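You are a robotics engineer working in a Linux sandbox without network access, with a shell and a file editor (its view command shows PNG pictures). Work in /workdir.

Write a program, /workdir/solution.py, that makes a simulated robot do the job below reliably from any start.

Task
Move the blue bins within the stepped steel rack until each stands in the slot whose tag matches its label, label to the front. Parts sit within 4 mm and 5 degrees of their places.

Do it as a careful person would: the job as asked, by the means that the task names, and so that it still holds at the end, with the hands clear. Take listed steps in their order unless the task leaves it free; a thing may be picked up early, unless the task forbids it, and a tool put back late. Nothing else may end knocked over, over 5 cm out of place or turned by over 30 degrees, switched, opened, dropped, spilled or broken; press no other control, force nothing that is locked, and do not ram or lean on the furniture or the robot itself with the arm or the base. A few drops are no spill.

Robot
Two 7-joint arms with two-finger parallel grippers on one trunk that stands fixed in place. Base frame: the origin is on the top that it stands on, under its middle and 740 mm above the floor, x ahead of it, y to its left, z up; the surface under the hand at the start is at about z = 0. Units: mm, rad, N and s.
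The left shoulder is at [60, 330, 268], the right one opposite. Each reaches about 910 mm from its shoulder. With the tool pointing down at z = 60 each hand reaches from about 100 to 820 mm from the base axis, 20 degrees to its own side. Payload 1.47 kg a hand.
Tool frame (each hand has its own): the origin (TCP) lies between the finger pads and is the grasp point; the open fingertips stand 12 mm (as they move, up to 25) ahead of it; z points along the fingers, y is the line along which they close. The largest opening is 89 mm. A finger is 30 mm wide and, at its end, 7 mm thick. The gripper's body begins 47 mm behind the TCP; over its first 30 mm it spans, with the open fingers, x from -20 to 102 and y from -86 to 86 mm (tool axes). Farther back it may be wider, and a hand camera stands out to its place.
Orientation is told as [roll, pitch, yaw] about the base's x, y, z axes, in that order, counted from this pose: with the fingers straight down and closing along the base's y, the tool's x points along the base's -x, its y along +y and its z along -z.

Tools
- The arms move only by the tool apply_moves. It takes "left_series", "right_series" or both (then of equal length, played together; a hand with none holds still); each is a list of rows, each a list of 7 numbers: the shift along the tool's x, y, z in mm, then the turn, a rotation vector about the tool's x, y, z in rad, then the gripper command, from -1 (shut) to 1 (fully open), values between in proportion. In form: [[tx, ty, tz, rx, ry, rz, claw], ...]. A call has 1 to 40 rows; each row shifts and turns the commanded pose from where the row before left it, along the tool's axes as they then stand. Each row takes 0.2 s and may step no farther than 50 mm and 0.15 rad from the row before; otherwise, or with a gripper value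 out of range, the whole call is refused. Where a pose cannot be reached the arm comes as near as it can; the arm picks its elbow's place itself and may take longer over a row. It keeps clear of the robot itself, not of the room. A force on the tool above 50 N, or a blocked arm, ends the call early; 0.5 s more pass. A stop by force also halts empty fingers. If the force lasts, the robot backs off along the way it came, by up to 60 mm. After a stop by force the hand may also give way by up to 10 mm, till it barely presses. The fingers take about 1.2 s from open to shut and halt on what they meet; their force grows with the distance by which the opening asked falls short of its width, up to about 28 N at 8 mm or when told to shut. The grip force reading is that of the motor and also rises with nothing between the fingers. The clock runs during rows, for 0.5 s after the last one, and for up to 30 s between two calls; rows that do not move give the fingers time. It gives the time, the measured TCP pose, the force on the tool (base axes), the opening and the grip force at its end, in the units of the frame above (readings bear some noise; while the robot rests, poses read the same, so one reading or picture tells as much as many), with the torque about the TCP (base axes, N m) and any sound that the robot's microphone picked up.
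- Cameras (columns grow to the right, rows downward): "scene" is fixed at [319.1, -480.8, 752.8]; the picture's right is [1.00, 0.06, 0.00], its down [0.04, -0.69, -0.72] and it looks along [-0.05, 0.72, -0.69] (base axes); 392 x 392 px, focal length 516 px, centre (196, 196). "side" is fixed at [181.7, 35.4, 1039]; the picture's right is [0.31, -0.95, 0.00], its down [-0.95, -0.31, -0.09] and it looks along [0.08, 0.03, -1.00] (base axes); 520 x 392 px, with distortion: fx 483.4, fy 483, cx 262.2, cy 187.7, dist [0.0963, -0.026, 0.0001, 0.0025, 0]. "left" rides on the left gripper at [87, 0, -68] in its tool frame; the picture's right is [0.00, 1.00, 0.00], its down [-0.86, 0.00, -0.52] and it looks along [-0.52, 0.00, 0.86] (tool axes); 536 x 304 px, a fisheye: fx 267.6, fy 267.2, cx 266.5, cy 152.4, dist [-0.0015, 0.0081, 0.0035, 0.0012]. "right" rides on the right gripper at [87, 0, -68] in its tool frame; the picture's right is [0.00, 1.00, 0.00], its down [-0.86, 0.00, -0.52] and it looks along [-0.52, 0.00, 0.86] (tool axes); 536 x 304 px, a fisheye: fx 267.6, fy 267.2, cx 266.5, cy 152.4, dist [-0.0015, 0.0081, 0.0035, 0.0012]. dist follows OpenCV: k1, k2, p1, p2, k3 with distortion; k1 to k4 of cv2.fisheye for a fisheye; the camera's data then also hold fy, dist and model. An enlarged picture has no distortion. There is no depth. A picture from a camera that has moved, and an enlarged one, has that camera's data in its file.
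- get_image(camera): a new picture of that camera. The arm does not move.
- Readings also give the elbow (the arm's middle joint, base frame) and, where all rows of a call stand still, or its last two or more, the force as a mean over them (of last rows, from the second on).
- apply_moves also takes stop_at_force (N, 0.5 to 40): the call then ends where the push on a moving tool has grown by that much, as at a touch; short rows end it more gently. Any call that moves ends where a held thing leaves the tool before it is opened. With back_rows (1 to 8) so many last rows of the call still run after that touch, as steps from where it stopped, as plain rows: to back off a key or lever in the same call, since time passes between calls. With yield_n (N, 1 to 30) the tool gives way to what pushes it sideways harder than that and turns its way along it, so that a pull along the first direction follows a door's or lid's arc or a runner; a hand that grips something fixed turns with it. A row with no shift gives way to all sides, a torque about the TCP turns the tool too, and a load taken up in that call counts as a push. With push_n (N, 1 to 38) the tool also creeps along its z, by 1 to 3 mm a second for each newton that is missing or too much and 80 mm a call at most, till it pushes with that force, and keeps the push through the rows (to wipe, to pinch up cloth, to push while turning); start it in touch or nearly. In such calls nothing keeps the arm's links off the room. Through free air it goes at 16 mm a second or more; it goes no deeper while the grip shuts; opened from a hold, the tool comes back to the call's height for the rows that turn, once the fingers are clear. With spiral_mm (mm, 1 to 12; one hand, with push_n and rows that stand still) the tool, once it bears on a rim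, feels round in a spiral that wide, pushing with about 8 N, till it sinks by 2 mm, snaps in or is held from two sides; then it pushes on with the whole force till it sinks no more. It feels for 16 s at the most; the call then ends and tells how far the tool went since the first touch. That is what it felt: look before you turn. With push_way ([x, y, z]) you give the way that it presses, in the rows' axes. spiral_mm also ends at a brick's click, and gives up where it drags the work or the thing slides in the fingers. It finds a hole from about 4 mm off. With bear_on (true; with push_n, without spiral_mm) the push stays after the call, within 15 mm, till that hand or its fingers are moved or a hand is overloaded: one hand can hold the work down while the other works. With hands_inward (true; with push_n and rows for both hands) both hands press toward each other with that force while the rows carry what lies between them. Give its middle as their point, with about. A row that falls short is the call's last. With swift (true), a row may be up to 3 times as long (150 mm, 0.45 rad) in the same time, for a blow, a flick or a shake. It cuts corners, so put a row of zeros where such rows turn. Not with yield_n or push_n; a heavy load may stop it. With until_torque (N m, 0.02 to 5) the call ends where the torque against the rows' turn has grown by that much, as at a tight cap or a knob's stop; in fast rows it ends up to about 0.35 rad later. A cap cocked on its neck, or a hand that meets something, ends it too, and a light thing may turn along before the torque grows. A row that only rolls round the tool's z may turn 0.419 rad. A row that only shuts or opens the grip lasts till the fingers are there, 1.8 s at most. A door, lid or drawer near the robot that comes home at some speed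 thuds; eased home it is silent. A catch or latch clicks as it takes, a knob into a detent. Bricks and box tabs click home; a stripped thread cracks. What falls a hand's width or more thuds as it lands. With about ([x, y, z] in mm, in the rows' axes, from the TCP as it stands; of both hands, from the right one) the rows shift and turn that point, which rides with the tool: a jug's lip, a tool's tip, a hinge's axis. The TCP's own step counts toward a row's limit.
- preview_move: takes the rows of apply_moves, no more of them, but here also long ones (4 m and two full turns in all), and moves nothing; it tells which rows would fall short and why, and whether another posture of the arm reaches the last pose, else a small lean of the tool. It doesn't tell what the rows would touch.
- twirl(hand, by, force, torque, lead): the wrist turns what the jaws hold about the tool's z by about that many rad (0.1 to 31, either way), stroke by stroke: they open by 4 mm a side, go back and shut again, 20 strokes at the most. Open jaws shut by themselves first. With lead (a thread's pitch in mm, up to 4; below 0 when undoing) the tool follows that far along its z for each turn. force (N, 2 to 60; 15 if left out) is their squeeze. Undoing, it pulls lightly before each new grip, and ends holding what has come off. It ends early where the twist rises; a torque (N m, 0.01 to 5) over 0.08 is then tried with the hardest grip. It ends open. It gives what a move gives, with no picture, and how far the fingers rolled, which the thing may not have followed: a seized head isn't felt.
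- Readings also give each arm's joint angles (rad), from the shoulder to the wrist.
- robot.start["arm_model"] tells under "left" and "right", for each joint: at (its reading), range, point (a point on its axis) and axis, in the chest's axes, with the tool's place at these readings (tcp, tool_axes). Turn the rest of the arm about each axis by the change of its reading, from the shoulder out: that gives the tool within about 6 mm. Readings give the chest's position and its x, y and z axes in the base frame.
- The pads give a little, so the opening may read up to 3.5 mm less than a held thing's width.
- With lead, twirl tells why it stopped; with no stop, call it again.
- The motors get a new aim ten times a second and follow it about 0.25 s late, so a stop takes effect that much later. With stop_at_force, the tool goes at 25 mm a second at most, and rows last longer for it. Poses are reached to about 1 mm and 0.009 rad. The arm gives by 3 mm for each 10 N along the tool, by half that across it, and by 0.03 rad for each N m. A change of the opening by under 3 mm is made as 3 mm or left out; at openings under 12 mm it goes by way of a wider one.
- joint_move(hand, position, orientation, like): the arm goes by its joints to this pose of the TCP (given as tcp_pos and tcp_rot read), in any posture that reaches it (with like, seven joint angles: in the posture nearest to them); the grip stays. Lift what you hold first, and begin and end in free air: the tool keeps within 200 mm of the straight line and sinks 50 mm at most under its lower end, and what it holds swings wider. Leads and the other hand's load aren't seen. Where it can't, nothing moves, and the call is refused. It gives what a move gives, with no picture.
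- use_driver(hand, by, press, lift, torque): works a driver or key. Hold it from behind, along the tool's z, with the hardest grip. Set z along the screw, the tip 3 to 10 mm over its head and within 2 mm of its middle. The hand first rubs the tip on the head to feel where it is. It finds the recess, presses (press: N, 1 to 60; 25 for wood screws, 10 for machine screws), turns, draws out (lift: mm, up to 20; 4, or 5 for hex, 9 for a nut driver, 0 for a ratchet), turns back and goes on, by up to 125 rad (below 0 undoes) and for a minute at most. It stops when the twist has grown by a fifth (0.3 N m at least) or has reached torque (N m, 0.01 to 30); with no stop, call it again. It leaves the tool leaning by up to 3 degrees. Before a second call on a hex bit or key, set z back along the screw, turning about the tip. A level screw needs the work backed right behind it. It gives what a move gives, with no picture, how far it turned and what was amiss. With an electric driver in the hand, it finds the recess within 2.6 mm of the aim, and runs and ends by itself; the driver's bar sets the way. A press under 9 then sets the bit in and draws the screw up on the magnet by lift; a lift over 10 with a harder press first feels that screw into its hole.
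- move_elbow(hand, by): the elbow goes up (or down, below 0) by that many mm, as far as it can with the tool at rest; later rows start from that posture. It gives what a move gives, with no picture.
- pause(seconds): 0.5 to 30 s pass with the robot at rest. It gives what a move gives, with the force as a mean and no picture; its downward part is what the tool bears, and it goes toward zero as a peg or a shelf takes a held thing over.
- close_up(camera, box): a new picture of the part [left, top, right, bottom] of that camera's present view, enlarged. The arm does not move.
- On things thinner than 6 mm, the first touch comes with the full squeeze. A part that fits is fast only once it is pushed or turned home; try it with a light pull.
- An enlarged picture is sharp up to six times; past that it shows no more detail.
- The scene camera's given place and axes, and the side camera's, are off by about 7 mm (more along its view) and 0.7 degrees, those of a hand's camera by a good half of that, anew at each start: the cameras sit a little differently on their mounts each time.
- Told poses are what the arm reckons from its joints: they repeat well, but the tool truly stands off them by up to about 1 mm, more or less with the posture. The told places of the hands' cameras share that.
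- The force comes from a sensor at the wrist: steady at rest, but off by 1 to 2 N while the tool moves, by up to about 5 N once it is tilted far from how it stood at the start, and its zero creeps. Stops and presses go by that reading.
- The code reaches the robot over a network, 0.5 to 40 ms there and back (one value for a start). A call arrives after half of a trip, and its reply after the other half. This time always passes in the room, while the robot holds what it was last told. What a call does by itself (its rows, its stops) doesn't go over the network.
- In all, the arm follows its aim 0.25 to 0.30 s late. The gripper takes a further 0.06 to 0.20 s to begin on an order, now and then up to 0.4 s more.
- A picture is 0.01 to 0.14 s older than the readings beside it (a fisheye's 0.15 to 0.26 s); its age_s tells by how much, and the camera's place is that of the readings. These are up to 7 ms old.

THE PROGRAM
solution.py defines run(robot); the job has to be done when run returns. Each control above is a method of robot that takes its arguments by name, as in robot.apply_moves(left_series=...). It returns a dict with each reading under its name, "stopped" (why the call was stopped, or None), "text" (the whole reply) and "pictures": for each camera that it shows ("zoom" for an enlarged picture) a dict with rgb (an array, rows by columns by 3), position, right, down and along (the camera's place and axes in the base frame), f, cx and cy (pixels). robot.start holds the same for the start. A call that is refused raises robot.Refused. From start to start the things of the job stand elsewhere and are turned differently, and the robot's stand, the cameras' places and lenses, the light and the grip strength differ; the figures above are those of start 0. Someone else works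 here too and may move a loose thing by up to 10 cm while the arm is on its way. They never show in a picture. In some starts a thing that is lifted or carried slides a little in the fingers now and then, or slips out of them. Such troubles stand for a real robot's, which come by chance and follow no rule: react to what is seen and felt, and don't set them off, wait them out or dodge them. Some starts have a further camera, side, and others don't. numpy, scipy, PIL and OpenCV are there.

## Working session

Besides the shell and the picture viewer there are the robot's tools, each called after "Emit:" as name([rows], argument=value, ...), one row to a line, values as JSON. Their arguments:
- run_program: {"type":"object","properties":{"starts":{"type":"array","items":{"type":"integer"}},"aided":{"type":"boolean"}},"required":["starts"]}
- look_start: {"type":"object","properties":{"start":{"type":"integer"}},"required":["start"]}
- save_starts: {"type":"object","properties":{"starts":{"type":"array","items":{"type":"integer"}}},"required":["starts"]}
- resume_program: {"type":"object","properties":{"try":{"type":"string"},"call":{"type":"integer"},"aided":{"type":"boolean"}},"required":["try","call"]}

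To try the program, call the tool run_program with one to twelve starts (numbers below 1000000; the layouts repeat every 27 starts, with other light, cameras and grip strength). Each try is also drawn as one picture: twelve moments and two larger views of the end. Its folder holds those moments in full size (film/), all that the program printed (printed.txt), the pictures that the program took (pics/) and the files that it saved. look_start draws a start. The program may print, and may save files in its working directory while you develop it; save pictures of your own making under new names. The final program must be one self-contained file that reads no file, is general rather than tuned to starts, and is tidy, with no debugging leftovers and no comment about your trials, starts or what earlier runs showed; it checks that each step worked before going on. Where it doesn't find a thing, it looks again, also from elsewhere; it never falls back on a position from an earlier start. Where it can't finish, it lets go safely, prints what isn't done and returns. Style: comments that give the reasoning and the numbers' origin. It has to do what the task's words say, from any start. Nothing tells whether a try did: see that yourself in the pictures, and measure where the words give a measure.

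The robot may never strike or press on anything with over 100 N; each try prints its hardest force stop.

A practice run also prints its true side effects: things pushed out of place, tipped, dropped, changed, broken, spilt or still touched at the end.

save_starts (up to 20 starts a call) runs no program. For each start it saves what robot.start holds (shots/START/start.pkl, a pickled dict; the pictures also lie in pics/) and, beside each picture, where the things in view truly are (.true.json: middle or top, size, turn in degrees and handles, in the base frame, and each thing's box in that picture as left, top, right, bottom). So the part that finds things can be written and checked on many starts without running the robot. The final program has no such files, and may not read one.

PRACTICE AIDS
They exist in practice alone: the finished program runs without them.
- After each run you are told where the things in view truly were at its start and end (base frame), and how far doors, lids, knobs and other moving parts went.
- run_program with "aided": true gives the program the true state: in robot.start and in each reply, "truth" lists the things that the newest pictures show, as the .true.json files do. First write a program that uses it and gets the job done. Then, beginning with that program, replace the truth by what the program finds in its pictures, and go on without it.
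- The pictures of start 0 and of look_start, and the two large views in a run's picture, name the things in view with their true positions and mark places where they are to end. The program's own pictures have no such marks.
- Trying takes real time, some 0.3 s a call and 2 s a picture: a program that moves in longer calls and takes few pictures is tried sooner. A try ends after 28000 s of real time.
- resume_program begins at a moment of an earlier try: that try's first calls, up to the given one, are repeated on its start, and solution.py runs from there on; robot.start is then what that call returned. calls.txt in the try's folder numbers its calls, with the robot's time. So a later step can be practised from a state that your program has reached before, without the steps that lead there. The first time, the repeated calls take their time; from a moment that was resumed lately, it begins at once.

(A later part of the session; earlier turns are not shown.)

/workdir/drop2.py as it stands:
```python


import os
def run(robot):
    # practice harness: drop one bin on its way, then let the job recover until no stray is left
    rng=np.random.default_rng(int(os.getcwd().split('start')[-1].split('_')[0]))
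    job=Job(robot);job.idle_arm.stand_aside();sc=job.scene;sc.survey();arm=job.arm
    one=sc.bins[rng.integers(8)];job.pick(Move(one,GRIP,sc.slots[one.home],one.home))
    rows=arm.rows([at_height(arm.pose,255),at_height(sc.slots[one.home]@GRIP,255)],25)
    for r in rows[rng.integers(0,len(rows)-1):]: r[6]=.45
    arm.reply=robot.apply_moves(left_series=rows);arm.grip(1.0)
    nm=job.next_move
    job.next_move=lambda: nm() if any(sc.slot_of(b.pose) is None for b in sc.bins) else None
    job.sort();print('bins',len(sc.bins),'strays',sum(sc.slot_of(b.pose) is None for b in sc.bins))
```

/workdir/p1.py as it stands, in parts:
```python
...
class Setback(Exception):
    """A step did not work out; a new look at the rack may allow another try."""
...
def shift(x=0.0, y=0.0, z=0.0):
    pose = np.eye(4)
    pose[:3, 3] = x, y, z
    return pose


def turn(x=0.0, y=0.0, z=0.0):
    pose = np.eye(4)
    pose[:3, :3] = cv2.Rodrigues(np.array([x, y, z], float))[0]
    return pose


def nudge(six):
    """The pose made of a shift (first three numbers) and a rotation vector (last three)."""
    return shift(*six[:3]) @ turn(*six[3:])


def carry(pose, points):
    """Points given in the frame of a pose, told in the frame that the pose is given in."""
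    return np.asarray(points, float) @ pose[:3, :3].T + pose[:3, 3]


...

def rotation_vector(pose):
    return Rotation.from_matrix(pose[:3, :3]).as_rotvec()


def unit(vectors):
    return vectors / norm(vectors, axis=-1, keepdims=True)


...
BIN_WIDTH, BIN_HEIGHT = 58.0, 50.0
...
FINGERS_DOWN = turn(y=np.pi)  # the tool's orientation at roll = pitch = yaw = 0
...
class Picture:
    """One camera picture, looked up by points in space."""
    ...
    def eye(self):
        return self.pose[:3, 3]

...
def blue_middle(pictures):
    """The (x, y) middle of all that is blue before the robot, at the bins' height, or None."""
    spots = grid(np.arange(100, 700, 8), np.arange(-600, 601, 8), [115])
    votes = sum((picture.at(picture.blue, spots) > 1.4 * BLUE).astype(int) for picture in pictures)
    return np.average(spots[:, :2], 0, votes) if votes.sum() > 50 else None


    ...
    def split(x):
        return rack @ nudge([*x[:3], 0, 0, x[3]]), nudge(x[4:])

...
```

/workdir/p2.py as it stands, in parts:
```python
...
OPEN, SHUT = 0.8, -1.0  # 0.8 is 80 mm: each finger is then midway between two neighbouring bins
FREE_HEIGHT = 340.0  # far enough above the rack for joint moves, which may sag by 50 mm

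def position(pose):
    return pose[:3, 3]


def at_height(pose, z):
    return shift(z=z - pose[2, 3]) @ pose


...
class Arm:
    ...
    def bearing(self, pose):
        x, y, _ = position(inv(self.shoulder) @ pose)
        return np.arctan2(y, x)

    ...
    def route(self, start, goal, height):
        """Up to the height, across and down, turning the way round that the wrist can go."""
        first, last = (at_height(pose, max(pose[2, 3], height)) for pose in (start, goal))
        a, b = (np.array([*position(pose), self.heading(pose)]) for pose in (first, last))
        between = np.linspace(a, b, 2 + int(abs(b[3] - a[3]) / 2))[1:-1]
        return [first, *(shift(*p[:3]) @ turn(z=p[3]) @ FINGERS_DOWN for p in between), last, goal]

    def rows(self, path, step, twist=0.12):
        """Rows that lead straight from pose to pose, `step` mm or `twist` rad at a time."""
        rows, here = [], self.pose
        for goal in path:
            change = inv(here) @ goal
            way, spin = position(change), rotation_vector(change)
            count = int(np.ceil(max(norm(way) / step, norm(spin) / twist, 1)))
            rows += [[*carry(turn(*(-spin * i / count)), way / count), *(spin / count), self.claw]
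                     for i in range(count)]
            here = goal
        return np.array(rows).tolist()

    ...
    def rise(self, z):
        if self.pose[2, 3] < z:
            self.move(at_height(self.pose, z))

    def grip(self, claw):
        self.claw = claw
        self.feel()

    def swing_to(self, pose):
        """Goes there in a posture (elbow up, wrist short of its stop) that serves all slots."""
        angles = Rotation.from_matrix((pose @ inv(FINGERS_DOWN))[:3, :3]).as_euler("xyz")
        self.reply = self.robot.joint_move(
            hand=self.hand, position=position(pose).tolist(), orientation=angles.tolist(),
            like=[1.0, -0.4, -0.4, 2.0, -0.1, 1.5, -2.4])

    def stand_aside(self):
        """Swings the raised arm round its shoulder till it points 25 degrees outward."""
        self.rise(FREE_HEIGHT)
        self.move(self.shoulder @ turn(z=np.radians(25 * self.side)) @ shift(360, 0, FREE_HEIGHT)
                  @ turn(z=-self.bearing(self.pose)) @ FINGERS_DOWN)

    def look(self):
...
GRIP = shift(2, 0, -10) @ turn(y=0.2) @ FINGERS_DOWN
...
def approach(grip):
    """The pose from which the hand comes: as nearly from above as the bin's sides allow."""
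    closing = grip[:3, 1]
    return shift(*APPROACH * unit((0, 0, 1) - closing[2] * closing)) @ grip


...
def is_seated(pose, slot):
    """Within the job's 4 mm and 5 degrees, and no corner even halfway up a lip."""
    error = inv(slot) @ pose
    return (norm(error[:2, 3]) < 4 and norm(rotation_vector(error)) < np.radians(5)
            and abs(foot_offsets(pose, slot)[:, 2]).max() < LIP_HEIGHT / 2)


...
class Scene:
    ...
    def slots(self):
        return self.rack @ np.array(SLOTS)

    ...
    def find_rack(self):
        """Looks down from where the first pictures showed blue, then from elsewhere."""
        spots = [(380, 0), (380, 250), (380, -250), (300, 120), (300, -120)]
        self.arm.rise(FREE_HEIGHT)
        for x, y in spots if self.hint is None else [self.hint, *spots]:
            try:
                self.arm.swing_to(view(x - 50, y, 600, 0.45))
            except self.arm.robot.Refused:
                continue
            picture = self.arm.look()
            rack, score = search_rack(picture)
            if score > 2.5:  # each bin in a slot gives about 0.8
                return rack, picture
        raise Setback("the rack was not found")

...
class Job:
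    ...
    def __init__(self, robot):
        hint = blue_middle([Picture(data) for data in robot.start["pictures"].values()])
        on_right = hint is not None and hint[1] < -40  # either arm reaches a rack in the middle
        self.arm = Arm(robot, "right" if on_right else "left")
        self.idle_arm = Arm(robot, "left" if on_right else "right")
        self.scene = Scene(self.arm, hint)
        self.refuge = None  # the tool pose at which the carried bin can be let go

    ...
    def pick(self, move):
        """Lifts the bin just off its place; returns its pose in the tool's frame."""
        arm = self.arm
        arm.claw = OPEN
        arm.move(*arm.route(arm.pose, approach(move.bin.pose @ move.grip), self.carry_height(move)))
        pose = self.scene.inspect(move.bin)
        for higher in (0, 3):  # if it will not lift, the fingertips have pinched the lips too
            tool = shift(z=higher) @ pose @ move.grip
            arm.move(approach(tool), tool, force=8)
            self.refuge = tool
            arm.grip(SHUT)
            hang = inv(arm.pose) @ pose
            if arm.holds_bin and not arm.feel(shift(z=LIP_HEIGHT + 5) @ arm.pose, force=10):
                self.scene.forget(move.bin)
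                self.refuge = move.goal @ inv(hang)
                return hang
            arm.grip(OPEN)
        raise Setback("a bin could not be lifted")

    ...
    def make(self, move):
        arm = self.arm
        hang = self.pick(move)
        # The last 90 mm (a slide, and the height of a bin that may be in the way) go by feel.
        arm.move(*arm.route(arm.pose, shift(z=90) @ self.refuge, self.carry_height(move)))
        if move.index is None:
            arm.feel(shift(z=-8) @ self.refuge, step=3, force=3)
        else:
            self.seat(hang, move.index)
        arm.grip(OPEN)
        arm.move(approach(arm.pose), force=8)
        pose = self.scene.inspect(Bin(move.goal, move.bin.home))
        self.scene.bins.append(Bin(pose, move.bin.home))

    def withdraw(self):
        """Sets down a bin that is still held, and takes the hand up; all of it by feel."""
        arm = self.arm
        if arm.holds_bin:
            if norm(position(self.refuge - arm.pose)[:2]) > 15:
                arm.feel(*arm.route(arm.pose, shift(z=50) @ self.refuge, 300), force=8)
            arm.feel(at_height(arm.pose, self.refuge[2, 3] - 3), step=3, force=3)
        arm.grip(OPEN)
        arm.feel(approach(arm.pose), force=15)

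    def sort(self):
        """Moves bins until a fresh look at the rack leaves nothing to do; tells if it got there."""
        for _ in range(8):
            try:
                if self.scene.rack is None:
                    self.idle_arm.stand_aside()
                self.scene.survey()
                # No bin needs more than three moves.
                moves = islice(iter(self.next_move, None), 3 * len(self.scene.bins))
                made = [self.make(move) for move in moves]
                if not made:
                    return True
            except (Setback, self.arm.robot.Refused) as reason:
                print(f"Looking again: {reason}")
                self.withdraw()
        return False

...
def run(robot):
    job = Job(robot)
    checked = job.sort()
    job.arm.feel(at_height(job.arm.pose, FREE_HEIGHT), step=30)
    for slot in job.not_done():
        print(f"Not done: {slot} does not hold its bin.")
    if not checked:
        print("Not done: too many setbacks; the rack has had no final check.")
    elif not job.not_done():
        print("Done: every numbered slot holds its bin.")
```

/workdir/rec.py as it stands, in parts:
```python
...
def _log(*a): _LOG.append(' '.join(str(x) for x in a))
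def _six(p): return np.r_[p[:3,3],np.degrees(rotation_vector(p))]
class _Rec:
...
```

View /workdir/runs/013_start301/film.png

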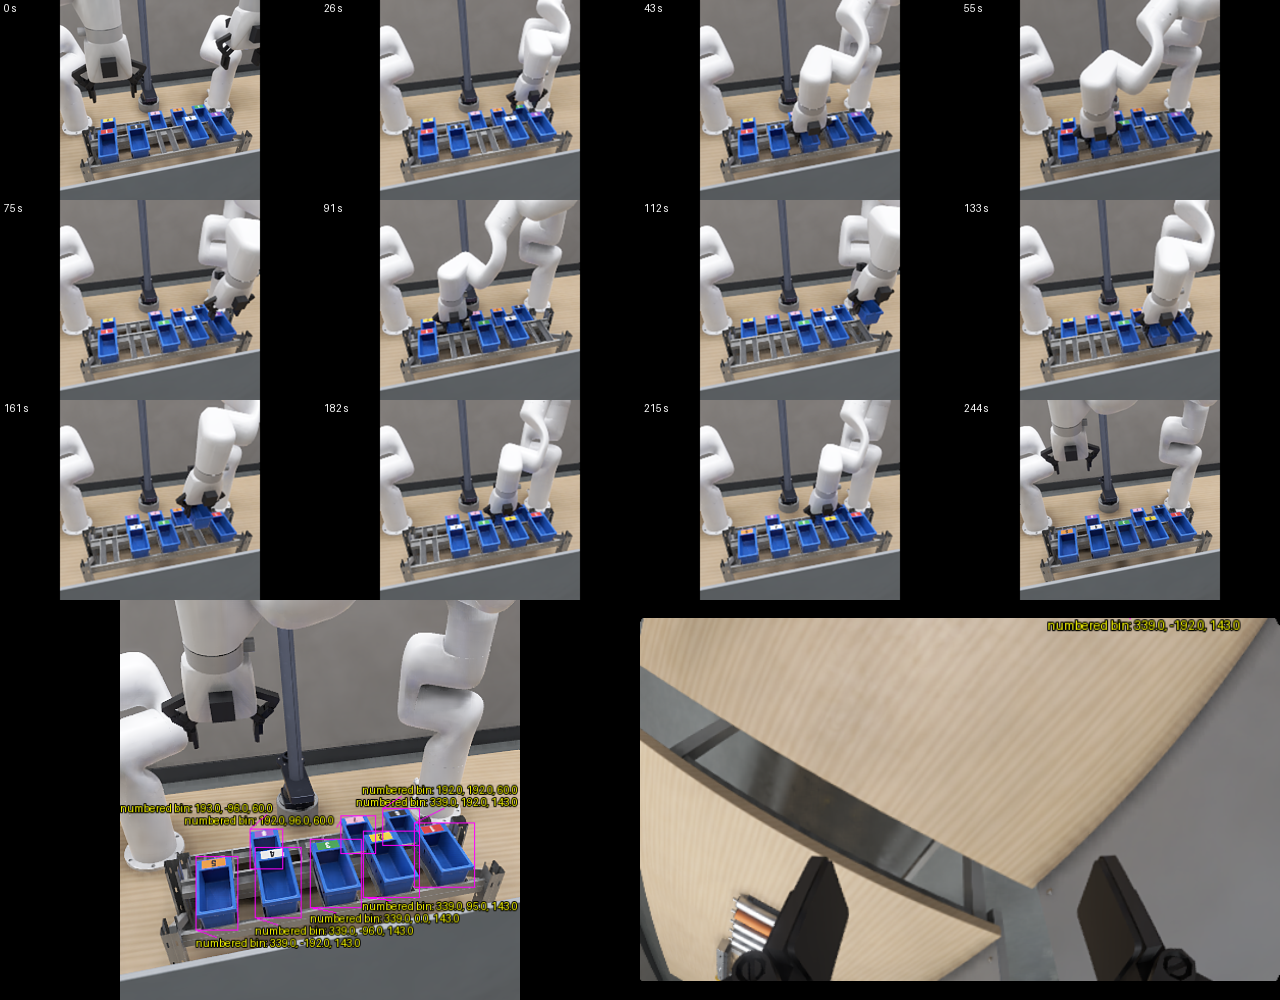

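```bash
cd /workdir && python - <<'E'
import pickle,glob,numpy as np,solution as S
for m in range(3):
  H=[]
  for f in sorted(glob.glob('shots/*/start.pkl'),key=lambda f:int(f.split('/')[1])):
    if int(f.split('/')[1])%3==m:
        s=pickle.load(open(f,'rb'));h=S.blue_middle([S.Picture(d) for d in s['pictures'].values()]);H.append(None if h is None else tuple(int(v) for v in h))
  print(m,H)
E
grep -n "sight\|inspect" runs/013_start310/log.txt | tail -8 | sed 's/  */ /g'
sed 's/on_right = hint is not None and hint\[1\] < -40/on_right = True/' p2.py > /tmp/p2r.py; cat p1.py /tmp/p2r.py rec.py > solution.py
```

```text
0 [(356, 149), (351, 191), (361, 200), (361, 202), (350, 176), (357, 158), (323, 15), (361, 57), (312, 31), (356, 163), (356, 144), (355, 173), (353, 194), (353, 191)]
1 [(320, 4), (307, 7), (307, 27), (317, 8), (313, 5), (321, 5), (361, 54), (312, 28), (376, 58), (320, -4), (317, -27), (317, 1), (320, -6)]
2 [(362, 58), (360, 102), (359, 80), (366, 51), (360, 46), (352, 69), (321, 8), (361, 86), (347, 32), (351, 49), (360, 62), (358, 41), (356, 89)]
241: inspect [-0.01 0.25 0. 0. 0. -0. ] c [ 337.89 -192.33 143.09]
246: inspect [-0.3 0.26 0. 0. 0. -0. ] c [191.33 -0.56 60.09]
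254: sight rel [-0.16 -0.32 86.85 0.05 -3.93 0.06] hang [-1.66 -0.13 -4.62 0.19 -4.24 0.1 ] slot [-0.39 0.3 -0.34]
259: sight rel [ 0.28 -0.81 14.46 0.08 -0.47 0.11] hang [-1.78 -0.15 -4.83 0.2 -4.24 0.07] slot [-0.15 0.42 -0.74]
264: sight rel [ 0.51 -0.65 4.77 0.14 0.22 0.09] hang [-1.73 -0.45 -4.93 0.2 -4.24 0.08] slot [-0.07 0.16 -0.81]
269: sight rel [ 0.1 -0.43 14.44 0.15 0.21 0.14] hang [-1.98 -0.21 -4.89 0.2 -4.24 0.02] slot [-0.11 0.27 -0.62]
274: sight rel [-0.07 -0.34 4.35 0.13 0.21 0.03] hang [-1.69 -0.28 -5.17 0.2 -4.25 0.03] slot [ 0.13 0.21 -0.73]
279: inspect [-0.8 -0.26 0. 0. 0. -0. ] c [190.74 94.98 60.09]
```

Emit:
run_program(starts=[124,127,125], aided=true)

```text
start 124: the program ran to its end; ended at 249 s after 149 calls; force stops 0; side effects: none; picture: runs/014_start124/film.png
truly, at the start (base frame, mm): numbered bin middle [338.0, -192.0, 143.0], turned -90.0 degrees; numbered bin middle [192.0, -192.0, 60.0], turned -90.0 degrees; numbered bin middle [192.0, 192.0, 60.0], turned -90.0 degrees; numbered bin middle [338.0, 96.0, 143.0], turned -90.0 degrees; numbered bin middle [192.0, 96.0, 60.0], turned -90.0 degrees; numbered bin middle [338.0, -96.0, 143.0], turned -90.0 degrees; numbered bin middle [192.0, 0.0, 60.0], turned -90.0 degrees; numbered bin middle [338.0, 192.0, 143.0], turned -90.0 degrees
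truly, at the end (base frame, mm): numbered bin middle [339.0, 192.0, 143.0], turned -90.0 degrees; numbered bin middle [339.0, 96.0, 143.0], turned -90.0 degrees; numbered bin middle [339.0, 0.0, 143.0], turned -90.0 degrees; numbered bin middle [339.0, -96.0, 143.0], turned -90.0 degrees; numbered bin middle [338.0, -193.0, 143.0], turned -90.0 degrees; numbered bin middle [192.0, 192.0, 60.0], turned -90.0 degrees; numbered bin middle [194.0, 96.0, 60.0], turned -90.0 degrees; numbered bin middle [194.0, -96.0, 60.0], turned -90.0 degrees
Done: every numbered slot holds its bin.

start 127: the program ran to its end; ended at 230 s after 156 calls; force stops 0; side effects: none; picture: runs/014_start127/film.png
truly, at the start (base frame, mm): numbered bin middle [388.0, -142.0, 143.0], turned -90.0 degrees; numbered bin middle [242.0, -142.0, 60.0], turned -90.0 degrees; numbered bin middle [242.0, 242.0, 60.0], turned -90.0 degrees; numbered bin middle [388.0, 146.0, 143.0], turned -90.0 degrees; numbered bin middle [242.0, 146.0, 60.0], turned -90.0 degrees; numbered bin middle [388.0, -46.0, 143.0], turned -90.0 degrees; numbered bin middle [242.0, 50.0, 60.0], turned -90.0 degrees; numbered bin middle [388.0, 242.0, 143.0], turned -90.0 degrees
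truly, at the end (base frame, mm): numbered bin middle [389.0, 239.0, 149.0], turned -90.0 degrees; numbered bin middle [242.0, -142.0, 60.0], turned -90.0 degrees; numbered bin middle [389.0, 50.0, 143.0], turned -90.0 degrees; numbered bin middle [388.0, -46.0, 143.0], turned -90.0 degrees; numbered bin middle [242.0, 146.0, 60.0], turned -90.0 degrees; numbered bin middle [241.0, 242.0, 60.0], turned -90.0 degrees; numbered bin middle [242.0, 50.0, 60.0], turned -91.0 degrees; numbered bin middle [265.0, 136.0, 112.0], turned -26.0 degrees
Looking again: the arm fell short of its aim
Looking again: the arm fell short of its aim
Looking again: the arm fell short of its aim
Looking again: the arm fell short of its aim
Looking again: the arm fell short of its aim
Looking again: the arm fell short of its aim
Looking again: the arm fell short of its aim
Looking again: the arm fell short of its aim
Not done: slot 2 from the left in the lower tier does not hold its bin.
Not done: slot 4 from the left in the lower tier does not hold its bin.
Not done: slot 1 from the left in the upper tier does not hold its bin.
Not done: slot 2 from the left in the upper tier does not hold its bin.
Not done: slot 5 from the left in the upper tier does not hold its bin.
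Not done: too many setbacks; the rack has had no final check.

start 125: the program ran to its end; ended at 93 s after 73 calls; force stops 0; side effects: none; picture: runs/014_start125/film.png
truly, at the start (base frame, mm): numbered bin middle [388.0, -142.0, 143.0], turned -90.0 degrees; numbered bin middle [242.0, -142.0, 60.0], turned -90.0 degrees; numbered bin middle [242.0, 242.0, 60.0], turned -90.0 degrees; numbered bin middle [388.0, 146.0, 143.0], turned -90.0 degrees; numbered bin middle [242.0, 146.0, 60.0], turned -90.0 degrees; numbered bin middle [388.0, -46.0, 143.0], turned -90.0 degrees; numbered bin middle [242.0, 50.0, 60.0], turned -90.0 degrees; numbered bin middle [388.0, 242.0, 143.0], turned -90.0 degrees
truly, at the end (base frame, mm): numbered bin middle [388.0, -142.0, 143.0], turned -90.0 degrees; numbered bin middle [242.0, -142.0, 60.0], turned -90.0 degrees; numbered bin middle [389.0, 50.0, 143.0], turned -90.0 degrees; numbered bin middle [388.0, 146.0, 143.0], turned -90.0 degrees; numbered bin middle [242.0, 146.0, 60.0], turned -90.0 degrees; numbered bin middle [243.0, 243.0, 60.0], turned -90.0 degrees; numbered bin middle [242.0, 50.0, 60.0], turned -90.0 degrees; numbered bin middle [388.0, 242.0, 143.0], turned -90.0 degrees
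Looking again: the arm fell short of its aim
Looking again: the arm fell short of its aim
Looking again: the arm fell short of its aim
Looking again: the arm fell short of its aim
Looking again: the arm fell short of its aim
Looking again: the arm fell short of its aim
Looking again: the arm fell short of its aim
Looking again: the arm fell short of its aim
Not done: slot 2 from the left in the lower tier does not hold its bin.
Not done: slot 4 from the left in the lower tier does not hold its bin.
Not done: slot 1 from the left in the upper tier does not hold its bin.
Not done: slot 2 from the left in the upper tier does not hold its bin.
Not done: slot 4 from the left in the upper tier does not hold its bin.
Not done: slot 5 from the left in the upper tier does not hold its bin.
Not done: too many setbacks; the rack has had no final check.
```

```bash
cd /workdir && ./lg 014_start127 190 | sed -n '/next_move home 3/,$p' | cut -c1-190 | head -90
```

```text
 next_move home 3 to 3 [241.24 -46.26 85.02 0. 0. -0.13] grip [ 2. 0. -10. 0. 11.46 0. ]
51 76.5 apply r 12 [388.9, 239.3, 216.7] [0.003, 0.201, -0.009] w 80.5 F [0.2, 0.0, 0.5] q [ 0.95 0.89 0.08 0.76 0.11 1.6 -2.13] 
52 PIC 17 ([388.0, 242.0, 143.0], 0, -90.0)
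 fitq bin1 0.90 [ 0.84 1.28 -0.7 -0.01 -0.65 -0.01]
 inspect [ 0.84 1.28 0. 0. 0. -0. ] c [387.96 241.67 143.02]
53 79.9 apply r 14 8 [390.7, 242.0, 157.8] [0.003, 0.201, 0.0] w 80.5 F [0.2, 0.1, 0.1] q [ 0.92 0.88 0.14 0.93 0.06 1.44 -2.14] 
54 81.7 apply r 1 [390.7, 242.0, 158.0] [0.001, 0.199, 0.0] w 57.5 F [0.1, 0.3, 0.4] q [ 0.92 0.89 0.14 0.93 0.06 1.44 -2.14] 
55 83.2 apply r 5 10 [390.6, 241.7, 172.9] [0.003, 0.199, 0.0] w 57.5 F [-0.2, -0.1, -0.4] q [ 0.92 0.88 0.14 0.89 0.06 1.48 -2.14] 
56 84.7 apply r 19 [389.4, 240.8, 245.2] [0.005, 0.198, 0.0] w 57.5 F [0.1, 0.0, -0.5] q [ 0.95 1.02 0.14 0.44 0.05 1.79 -2.1 ] 
57 85.6 apply r 40 8 [388.6, 239.5, 249.7] [0.007, 0.197, 0.0] w 57.5 F [-0.2, 0.1, -0.6] q [ 0.95 1.06 0.15 0.34 0.04 1.84 -2.1 ] 
58 94.1 apply r 40 8 [309.2, 81.2, 230.1] [0.007, 0.197, 0.0] w 57.5 F [-0.2, 0.1, -0.3] q [ 0.73 0.12 0.23 1.88 0.14 1.25 -2.23] 
59 95.9 apply r 33 8 [309.2, 81.6, 212.3] [0.004, 0.19, -0.003] w 57.5 F [0.0, -0.1, 0.5] q [ 0.73 0.14 0.24 1.92 0.14 1.2 -2.23] TOUCH
60 96.9 apply r 40 3 [309.2, 81.7, 212.3] [0.004, 0.19, -0.003] w 57.5 F [-0.1, -0.1, 0.9] q [ 0.73 0.14 0.24 1.92 0.14 1.2 -2.23] TOUCH
61 98.0 apply r 1 [309.2, 81.7, 212.3] [0.004, 0.19, -0.003] w 79.7 F [0.0, 0.2, 0.3] q [ 0.73 0.14 0.24 1.92 0.14 1.2 -2.23] 
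62 101.1 apply r 13 15 [309.1, 81.0, 269.4] [0.004, 0.19, -0.003] w 79.7 F [0.0, 0.0, 0.3] q [ 0.72 0.1 0.24 1.79 0.14 1.36 -2.21] 
63 102.4 apply r 4 [309.5, 80.4, 340.5] [0.007, 0.194, 0.005] w 79.7 F [-0.1, 0.1, 0.1] q [ 0.71 0.1 0.25 1.59 0.14 1.56 -2.2 ] 
67 104.1 joint r 0 [378.8, -250.9, 500.8] [0.005, 0.448, 0.002] w 79.7 F [-0.5, -0.3, 0.3] q [ 0.23 0.08 -0.07 1.11 0.12 2.39 -2.92] 
68 PIC 18 ([388.0, -142.0, 143.0], 0, -90.0)
70 109.2 apply r 16 [282.8, -1.3, 299.5] [-0.003, 0.445, -1.501] w 88.3 F [0.2, 0.1, 0.7] q [ 0.14 -0.62 0.54 2.4 0.76 1.15 -1.29] 
71 PIC 19 ([389.0, 50.0, 143.0], 0, -90.0)
73 112.9 apply r 16 [232.7, 192.5, 310.0] [0.002, 0.298, 0.0] w 88.3 F [0.0, 0.0, 0.1] q [ 0.54 0.46 0.81 1.35 -0.04 1.54 -1.83] 
74 PIC 20 ([265.0, 136.0, 112.0], 82, -26.0)
76 115.0 apply r 8 [233.0, 47.5, 308.9] [0.002, 0.3, 0.0] w 88.3 F [-0.2, 0.0, 0.0] q [ 0.19 -0.13 0.76 1.9 0.33 1.52 -2.26] 
77 PIC 21 ([265.0, 136.0, 112.0], 82, -26.0)
79 117.2 apply r 8 [233.1, -95.5, 310.1] [-0.005, 0.302, -0.002] w 88.3 F [-0.2, 0.3, 0.1] q [ 0.15 -0.53 0.47 2.21 0.38 1.68 -2.62] 
80 PIC 22 ([388.0, -142.0, 143.0], 0, -90.0)
82 123.5 apply r 16 [395.2, -199.2, 350.5] [-0.004, 0.452, -1.505] w 88.3 F [0.0, 0.0, 0.5] q [-0.29 -0.48 0.28 2.18 0.58 1.5 -1.75] 
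83 PIC 23 ([388.0, -142.0, 143.0], 0, -90.0)
85 126.2 apply r 11 [474.1, 0.7, 351.2] [0.002, 0.452, -1.501] w 88.3 F [0.1, -0.1, 0.6] q [-0.13 -0.01 0.64 1.79 0.44 1.19 -1.26] 
86 PIC 24 ([389.0, 50.0, 143.0], 0, -90.0)
88 129.0 apply r 11 [396.4, 200.6, 350.1] [0.0, 0.452, -1.501] w 88.3 F [-0.1, 0.1, 0.5] q [ 0.23 0.33 0.83 1.53 0.03 1.02 -0.67] 
89 PIC 25 ([390.0, 147.0, 143.0], 0, -90.0)
91 134.1 apply r 23 [391.4, -379.6, 353.8] [0.0, 0.447, -1.505] w 88.3 F [0.0, 0.0, 0.5] q [-0.34 -0.35 -0.08 2.06 0.37 1.65 -2.06] 
92 PIC 26 ([388.0, -142.0, 143.0], 0, -90.0)
93 preview ['row 6, 7 (row 6: the arm is stretched; short by 32.0 mm and 0.07 rad; no clear posture reaches the last pose from here; it does with the tool turned b']
95 139.2 apply r 21 [172.2, 107.7, 292.4] [-0.005, 0.099, -0.07] w 88.3 F [-0.2, 0.1, -0.1] q [ 0.1 -0.16 1.1 1.93 0.24 1.33 -1.95] 
96 PIC 27 ([265.0, 136.0, 112.0], 82, -26.0)
98 141.9 apply r 11 [298.5, -72.0, 270.1] [0.003, 0.449, -0.063] w 88.3 F [-0.3, 0.0, 0.2] q [-0.01 -0.18 0.59 2.07 0.36 1.6 -2.58] 
99 PIC 28 ([388.0, -142.0, 143.0], 0, -90.0)
101 144.6 apply r 11 [374.3, 94.0, 262.6] [0.002, 0.7, -0.065] w 88.3 F [-0.2, 0.1, -0.2] q [ 0.3 0.68 0.65 1.19 0.18 1.79 -2.15] 
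102 PIC 29 ([389.0, 50.0, 143.0], 0, -90.0)
 fit_stray 0.33 spot [261.2 100.96 105.66] c [259.17 127.52 125.88] tilt 151 None
103 preview ['row 2, 3, 4 (row 2: the arm is stretched; short by 40.0 mm and 0.035 rad; no clear posture reaches the last pose from here)']
105 154.2 apply r 11 [194.7, 178.3, 293.3] [0.003, 0.099, -0.053] w 88.3 F [0.0, 0.2, 0.2] q [ 0.59 0.24 0.77 1.64 -0.07 1.35 -1.72] 
106 PIC 30 ([265.0, 136.0, 112.0], 82, -26.0)
108 156.9 apply r 11 [326.6, 2.7, 270.7] [-0.002, 0.45, -0.045] w 88.3 F [0.2, 0.0, -0.4] q [ 0.19 0.1 0.56 1.82 0.27 1.56 -2.39] 
109 PIC 31 ([389.0, 50.0, 143.0], 0, -90.0)
110 preview ['row 3, 4 (row 3: the arm is stretched; short by 28.0 mm and 0.035 rad; no clear posture reaches the last pose from here; it does with the tool turned ']
 fit_stray 0.64 spot [284.82 174.2 116.29] c [261.03 135.41 112.13] tilt 162 None
 match [0.23 0.45 0.3 0.33 0.19 0.18 0.75 2.24] [0.76 1.59 1.48 1.65 1.95 1.52 1.85 2.1 ]
 next_move home 8 to 8 [387.45 -46.79 168.04 0. 0. -0.23] grip [ 2. 0. -10. 0. 11.46 0. ]
111 169.1 apply r 10 [390.9, 146.0, 216.0] [-0.004, 0.204, -0.005] w 80.5 F [0.0, -0.1, 0.2] q [ 0.49 0.56 0.57 1.4 -0.12 1.38 -2.11] 
112 PIC 32 ([390.0, 147.0, 143.0], 0, -90.0)
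 fitq bin1 0.81 [-1.02 0.42 0.01 -0.24 0.47 0.29]
 inspect [-1.02 0.42 0. 0. 0. 0. ] c [387.95 146.57 143.04]
113 172.5 apply r 14 8 [390.6, 146.9, 158.8] [0.0, 0.195, -0.005] w 80.5 F [0.1, -0.1, 0.1] q [ 0.48 0.59 0.56 1.51 -0.14 1.23 -2.1 ] 
114 174.4 apply r 1 [390.5, 147.0, 159.1] [0.0, 0.195, -0.005] w 57.5 F [0.0, -0.2, 0.3] q [ 0.48 0.59 0.56 1.51 -0.14 1.23 -2.1 ] 
115 175.7 apply r 4 10 [390.0, 146.4, 173.6] [0.0, 0.195, -0.005] w 57.5 F [0.1, -0.1, -0.8] q [ 0.48 0.58 0.56 1.49 -0.14 1.26 -2.1 ] 
116 178.6 apply r 12 [390.3, -46.7, 248.8] [0.0, 0.195, -0.005] w 57.5 F [0.1, 0.0, -0.4] q [ 0.13 -0.01 0.52 1.97 0.12 1.34 -2.53] 
117 PIC 33 ([389.0, -47.0, 233.0], 0, -90.0)
 sight rel [-0.03 -1.37 90.15 -0. 0. -0.11] hang [-0.93 -0.69 -1.46 0. 0.28 0.08] slot [-0.09 0.79 -0.86]
118 182.6 apply r 17 4 [389.8, -44.9, 171.9] [0.002, 0.194, -0.003] w 57.5 F [-0.1, 0.2, -0.2] q [ 0.14 0.08 0.52 2.11 0.09 1.12 -2.52] 
119 PIC 34 ([389.0, -45.0, 156.0], 0, -90.0)
 sight rel [ 0.19 1.07 13.77 0.09 -0.05 -0.02] hang [-0.52 -0.51 -1.4 0. 0.28 0.03] slot [-0.41 0.3 -1.33]
120 183.7 apply r 2 4 [389.8, -44.9, 171.9] [0.002, 0.195, -0.005] w 57.5 F [-0.1, 0.2, -0.2] q [ 0.14 0.08 0.52 2.11 0.09 1.12 -2.52] 
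121 PIC 35 ([389.0, -45.0, 156.0], 0, -90.0)
 sight rel [ 0.15 0.89 13.45 0.09 0. -0.16] hang [-0.44 -0.59 -1.43 0.01 0.29 0.02] slot [-0.28 0.41 -1.04]
122 184.7 apply r 2 4 [389.3, -46.0, 172.9] [0.002, 0.196, 0.005] w 57.5 F [-0.1, 0.2, -0.5] q [ 0.14 0.07 0.52 2.11 0.09 1.12 -2.53] 
123 PIC 36 ([388.0, -46.0, 157.0], 0, -89.0)
 sight rel [-0.3 -0.41 14.37 0.07 0.07 0.41] hang [-0.86 -0.71 -1.67 0.01 0.29 -0. ] slot [-0.73 0.47 -1.18]
124 186.7 apply r 7 3 [389.6, -46.0, 159.2] [0.002, 0.195, -0.005] w 57.5 F [0.1, 0.2, 0.7] q [ 0.14 0.09 0.52 2.13 0.09 1.08 -2.52] TOUCH
125 PIC 37 ([388.0, -46.0, 143.0], 0, -90.0)
 sight rel [ 0.02 -0.27 0.6 0.06 0.02 -0.17] hang [-0.59 -0.51 -1.57 0.01 0.29 -0.01] slot [-0.5 0.55 -1.03]
126 187.9 apply r 1 [389.6, -46.0, 159.1] [0.0, 0.195, -0.005] w 80.5 F [0.0, 0.1, 0.3] q [ 0.14 0.09 0.52 2.13 0.09 1.08 -2.52] 
127 191.0 apply r 13 8 [389.8, -46.1, 216.8] [0.002, 0.195, -0.005] w 80.5 F [0.0, -0.1, 0.1] q [ 0.14 0.02 0.52 2.03 0.12 1.25 -2.53] 
128 PIC 38 ([388.0, -46.0, 143.0], 0, -90.0)
 fitq bin1 0.79 [-0.52 0.53 -0.38 -0.08 0.38 0.16]
 inspect [-0.52 0.53 0. 0. 0. 0. ] c [386.93 -46.26 143.04]
 next_move home 5 to 5 [388.58 241.21 168.04 0. 0. -0.23] grip [ 2. 0. -10. 0. 11.46 0. ]
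129 193.5 apply r 9 [388.7, -143.0, 215.4] [0.0, 0.203, -0.005] w 80.5 F [-0.1, -0.1, 0.4] q [ 0.06 -0.16 0.39 2.21 0.15 1.26 -2.76] 
130 PIC 39 ([388.0, -142.0, 143.0], 0, -90.0)
 fitq bin1 0.97 [-0.73 0.5 -1.46 0.19 -0.45 0.08]
 inspect [-0.73 0.5 0. 0. 0. 0. ] c [ 386.39 -142.26 143.04]
131 196.9 apply r 14 8 [389.3, -142.0, 159.2] [0.0, 0.203, -0.005] w 80.5 F [-0.1, -0.1, 0.2] q [ 0.07 -0.08 0.39 2.31 0.14 1.1 -2.75] 
132 198.9 apply r 1 [389.3, -142.0, 159.3] [0.0, 0.201, -0.005] w 57.5 F [-0.1, -0.1, 0.5] q [ 0.07 -0.08 0.39 2.31 0.14 1.1 -2.75] 
133 200.2 apply r 4 10 [389.2, -142.2, 173.7] [0.0, 0.201, -0.005] w 57.5 F [-0.3, -0.1, -0.7] q [ 0.07 -0.1 0.39 2.29 0.14 1.14 -2.75] 
134 204.3 apply r 18 [389.6, 234.8, 253.5] [0.002, 0.195, -0.002] w 57.5 F [-0.3, 0.2, -0.5] q [ 0.91 1.09 0.47 0.29 -0.25 1.88 -2.05] 
135 210.5 apply r 34 3 [390.4, 234.4, 177.6] [0.0, 0.199, -0.002] w 57.5 F [-0.3, -0.3, 0.6] q [ 0.78 0.87 0.41 0.94 -0.14 1.47 -2.05] TOUCH
136 211.8 apply r 1 [390.4, 234.4, 177.7] [0.0, 0.199, -0.002] w 79.7 F [0.0, 0.1, 0.0] q [ 0.78 0.87 0.41 0.94 -0.14 1.47 -2.05] 
137 215.0 apply r 13 15 [389.4, 234.6, 235.4] [0.0, 0.199, -0.002] w 79.7 F [0.0, 0.2, -0.2] q [ 0.83 0.92 0.41 0.69 -0.14 1.67 -2.05] 
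```

View /workdir/runs/014_start127/film.png

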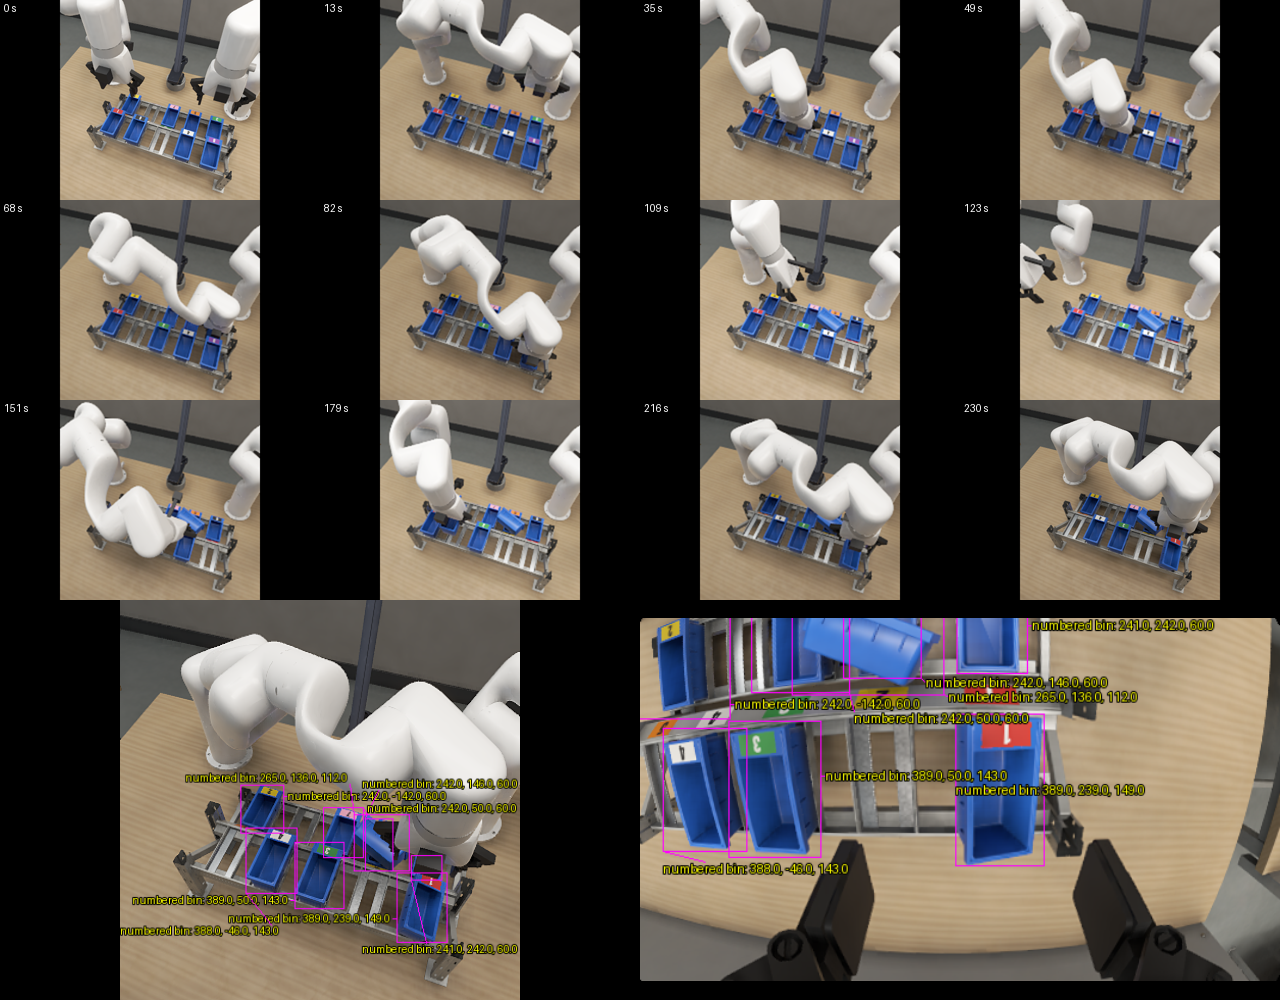

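```bash
cd /workdir && python - <<'E'
s=open('p2.py').read()
def rep(a,b):
    global s
    assert s.count(a)==1,(s.count(a),a)
    s=s.replace(a,b)
a=s.index('    def rows(self, path');b=s.index('    def grip(self, claw)')
s=s[:a]+'''    def steps(self, path, step, twist=0.12):
        """Poses `step` mm or `twist` rad apart that lead straight through those of the path.
        The last comes twice, so that the arm is at rest for the next picture."""
        poses = [self.pose]
        for goal in path:
            here = poses[-1]
            six = numbers(inv(here) @ goal)
            count = int(np.ceil(max(norm(six[:3]) / step, norm(six[3:]) / twist, 1)))
            poses += [here @ nudge(six * i / count) for i in range(1, count + 1)]
        return [*poses[1:], poses[-1]]

    def series(self, poses):
        rows = [[*numbers(inv(a) @ b), self.claw] for a, b in zip([self.pose, *poses], poses)]
        return {f"{self.hand}_series": np.round(rows, 6).tolist()}

    def reaches(self, *path):
        try:
            reply = self.robot.preview_move(**self.series(self.steps(path, 150, 0.6)))
        except self.robot.Refused:
            return False
        return not any("fall short" in key for key in reply)

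    def feel(self, *path, step=5, force=None):
        """Follows the path; tells whether a touch of `force` N or anything else cut it short."""
        poses = self.steps(path, step)
        guard = {"stop_at_force": force} if force else {}
        for part in (poses[i:i + 40] for i in range(0, len(poses), 40)):
            self.reply = self.robot.apply_moves(**self.series(part), **guard)
            error = numbers(inv(self.pose) @ part[-1])  # as a rule about 1 mm and 0.01 rad
            if self.reply["stopped"] or norm(error[:3]) > 5 or norm(error[3:]) > 0.05:
                return True
        return False

    def move(self, *path, force=None):
        """Follows a path that should be free; slowly if it is to stop at a touch."""
        if self.feel(*path, step=5 if force else 30, force=force):
            raise Setback(self.reply["stopped"] or "the arm fell short of its aim")

    def raised(self):
        """The hand's pose at the free height.  A stretched arm has to draw in to get there."""
        pose = self.pose
        up = max(FREE_HEIGHT - pose[2, 3], 0)
        out = position(pose - self.shoulder)[:2]
        return shift(*-unit(out) * np.clip(norm(out) - 500, 0, up), up) @ pose

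'''+s[b:]
rep('''        """Goes there in a posture (elbow up, wrist short of its stop) that serves all slots."""
''','''        """Goes there in a posture (elbow up, wrist short of its stop) that serves all slots."""
        self.move(self.raised())
''')
rep('''        self.rise(FREE_HEIGHT)
        self.move(self.shoulder @ turn(z=np.radians(25 * self.side)) @ shift(360, 0, FREE_HEIGHT)
                  @ turn(z=-self.bearing(self.pose)) @ FINGERS_DOWN)
''','''        aside = self.shoulder @ turn(z=np.radians(25 * self.side)) @ shift(360, 0, FREE_HEIGHT)
        self.move(self.raised(), aside @ turn(z=-self.bearing(self.pose)) @ FINGERS_DOWN)
''')
rep('''        self.arm.rise(FREE_HEIGHT)
''','')
rep('''        self.refuge = None  # the tool pose at which the carried bin can be let go''',
    '''        self.refuges = []  # tool poses at which the carried bin can be let go''')
rep('''            self.refuge = tool
''','''            self.refuges = [tool]
''')
rep('''                self.refuge = move.goal @ inv(hang)
''','')
rep('''        hang = self.pick(move)
''','''        hang = self.pick(move)
        tool = move.goal @ inv(hang)
        self.refuges.append(tool)
''')
rep("shift(z=90) @ self.refuge,","shift(z=90) @ tool,")
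rep("shift(z=-8) @ self.refuge,","shift(z=-8) @ tool,")
a=s.index('    def withdraw(self)');b=s.index('    def sort(self)')
s=s[:a]+'''    def withdraw(self):
        """Takes the hand up.  A bin that is still held is first set down by feel, at its goal
        or where it came from, whichever is nearer and proves free."""
        arm = self.arm

        def way_to(tool):
            return norm(position(tool - arm.pose)[:2])

        arm.feel()  # gives the fingers time to shut if the bin has slipped out
        for tool in sorted(self.refuges, key=way_to) if arm.holds_bin else []:
            height = 260 if way_to(tool) > 15 else 0  # 260 clears the upper bins
            arm.feel(*arm.route(arm.pose, shift(z=-3) @ tool, height), force=4)
            if way_to(tool) < 5 and arm.pose[2, 3] - tool[2, 3] < BIN_HEIGHT - 5:
                break
        arm.grip(OPEN)
        arm.feel(approach(arm.pose), force=15)

'''+s[b:]
rep("job.arm.feel(at_height(job.arm.pose, FREE_HEIGHT), step=30)","job.arm.feel(job.arm.raised(), step=30)")
rep('''    error = inv(slot) @ pose
    return (norm(error[:2, 3]) < 4 and norm(rotation_vector(error)) < np.radians(5)''','''    error = numbers(inv(slot) @ pose)
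    return (norm(error[:2]) < 4 and norm(error[3:]) < np.radians(5)''')
open('p2.py','w').write(s)
s=open('p1.py').read()
rep('''def rotation_vector(pose):
    return Rotation.from_matrix(pose[:3, :3]).as_rotvec()


''','')
rep('''def carry(pose, points):''','''def numbers(pose):
    """The six numbers of which `nudge` makes this pose."""
    return np.array([*pose[:3, 3], *Rotation.from_matrix(pose[:3, :3]).as_rotvec()])


def position(pose):
    return pose[:3, 3]


def carry(pose, points):''')
rep('''        return self.pose[:3, 3]''','''        return position(self.pose)''')
open('p1.py','w').write(s)
s=open('p2.py').read()
rep('''def position(pose):
    return pose[:3, 3]


''','')
open('p2.py','w').write(s)
s=open('rec.py').read()
rep("np.degrees(rotation_vector(p))","np.degrees(numbers(p)[3:])")
open('rec.py','w').write(s)
s=open('drop2.py').read()
rep("rows=arm.rows([at_height(arm.pose,255),at_height(sc.slots[one.home]@GRIP,255)],25)","rows=arm.series(arm.steps([at_height(arm.pose,255),at_height(sc.slots[one.home]@GRIP,255)],25)[:-1])['left_series']")
open('drop2.py','w').write(s)
E
grep -n "rotation_vector\|\.rise(\|refuge\b" p1.py p2.py; awk 'length>100{print FILENAME": "FNR": "length}' p1.py p2.py; cat p1.py p2.py drop2.py rec.py > solution.py; python -c "import solution"
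```

```text
(no output)
```

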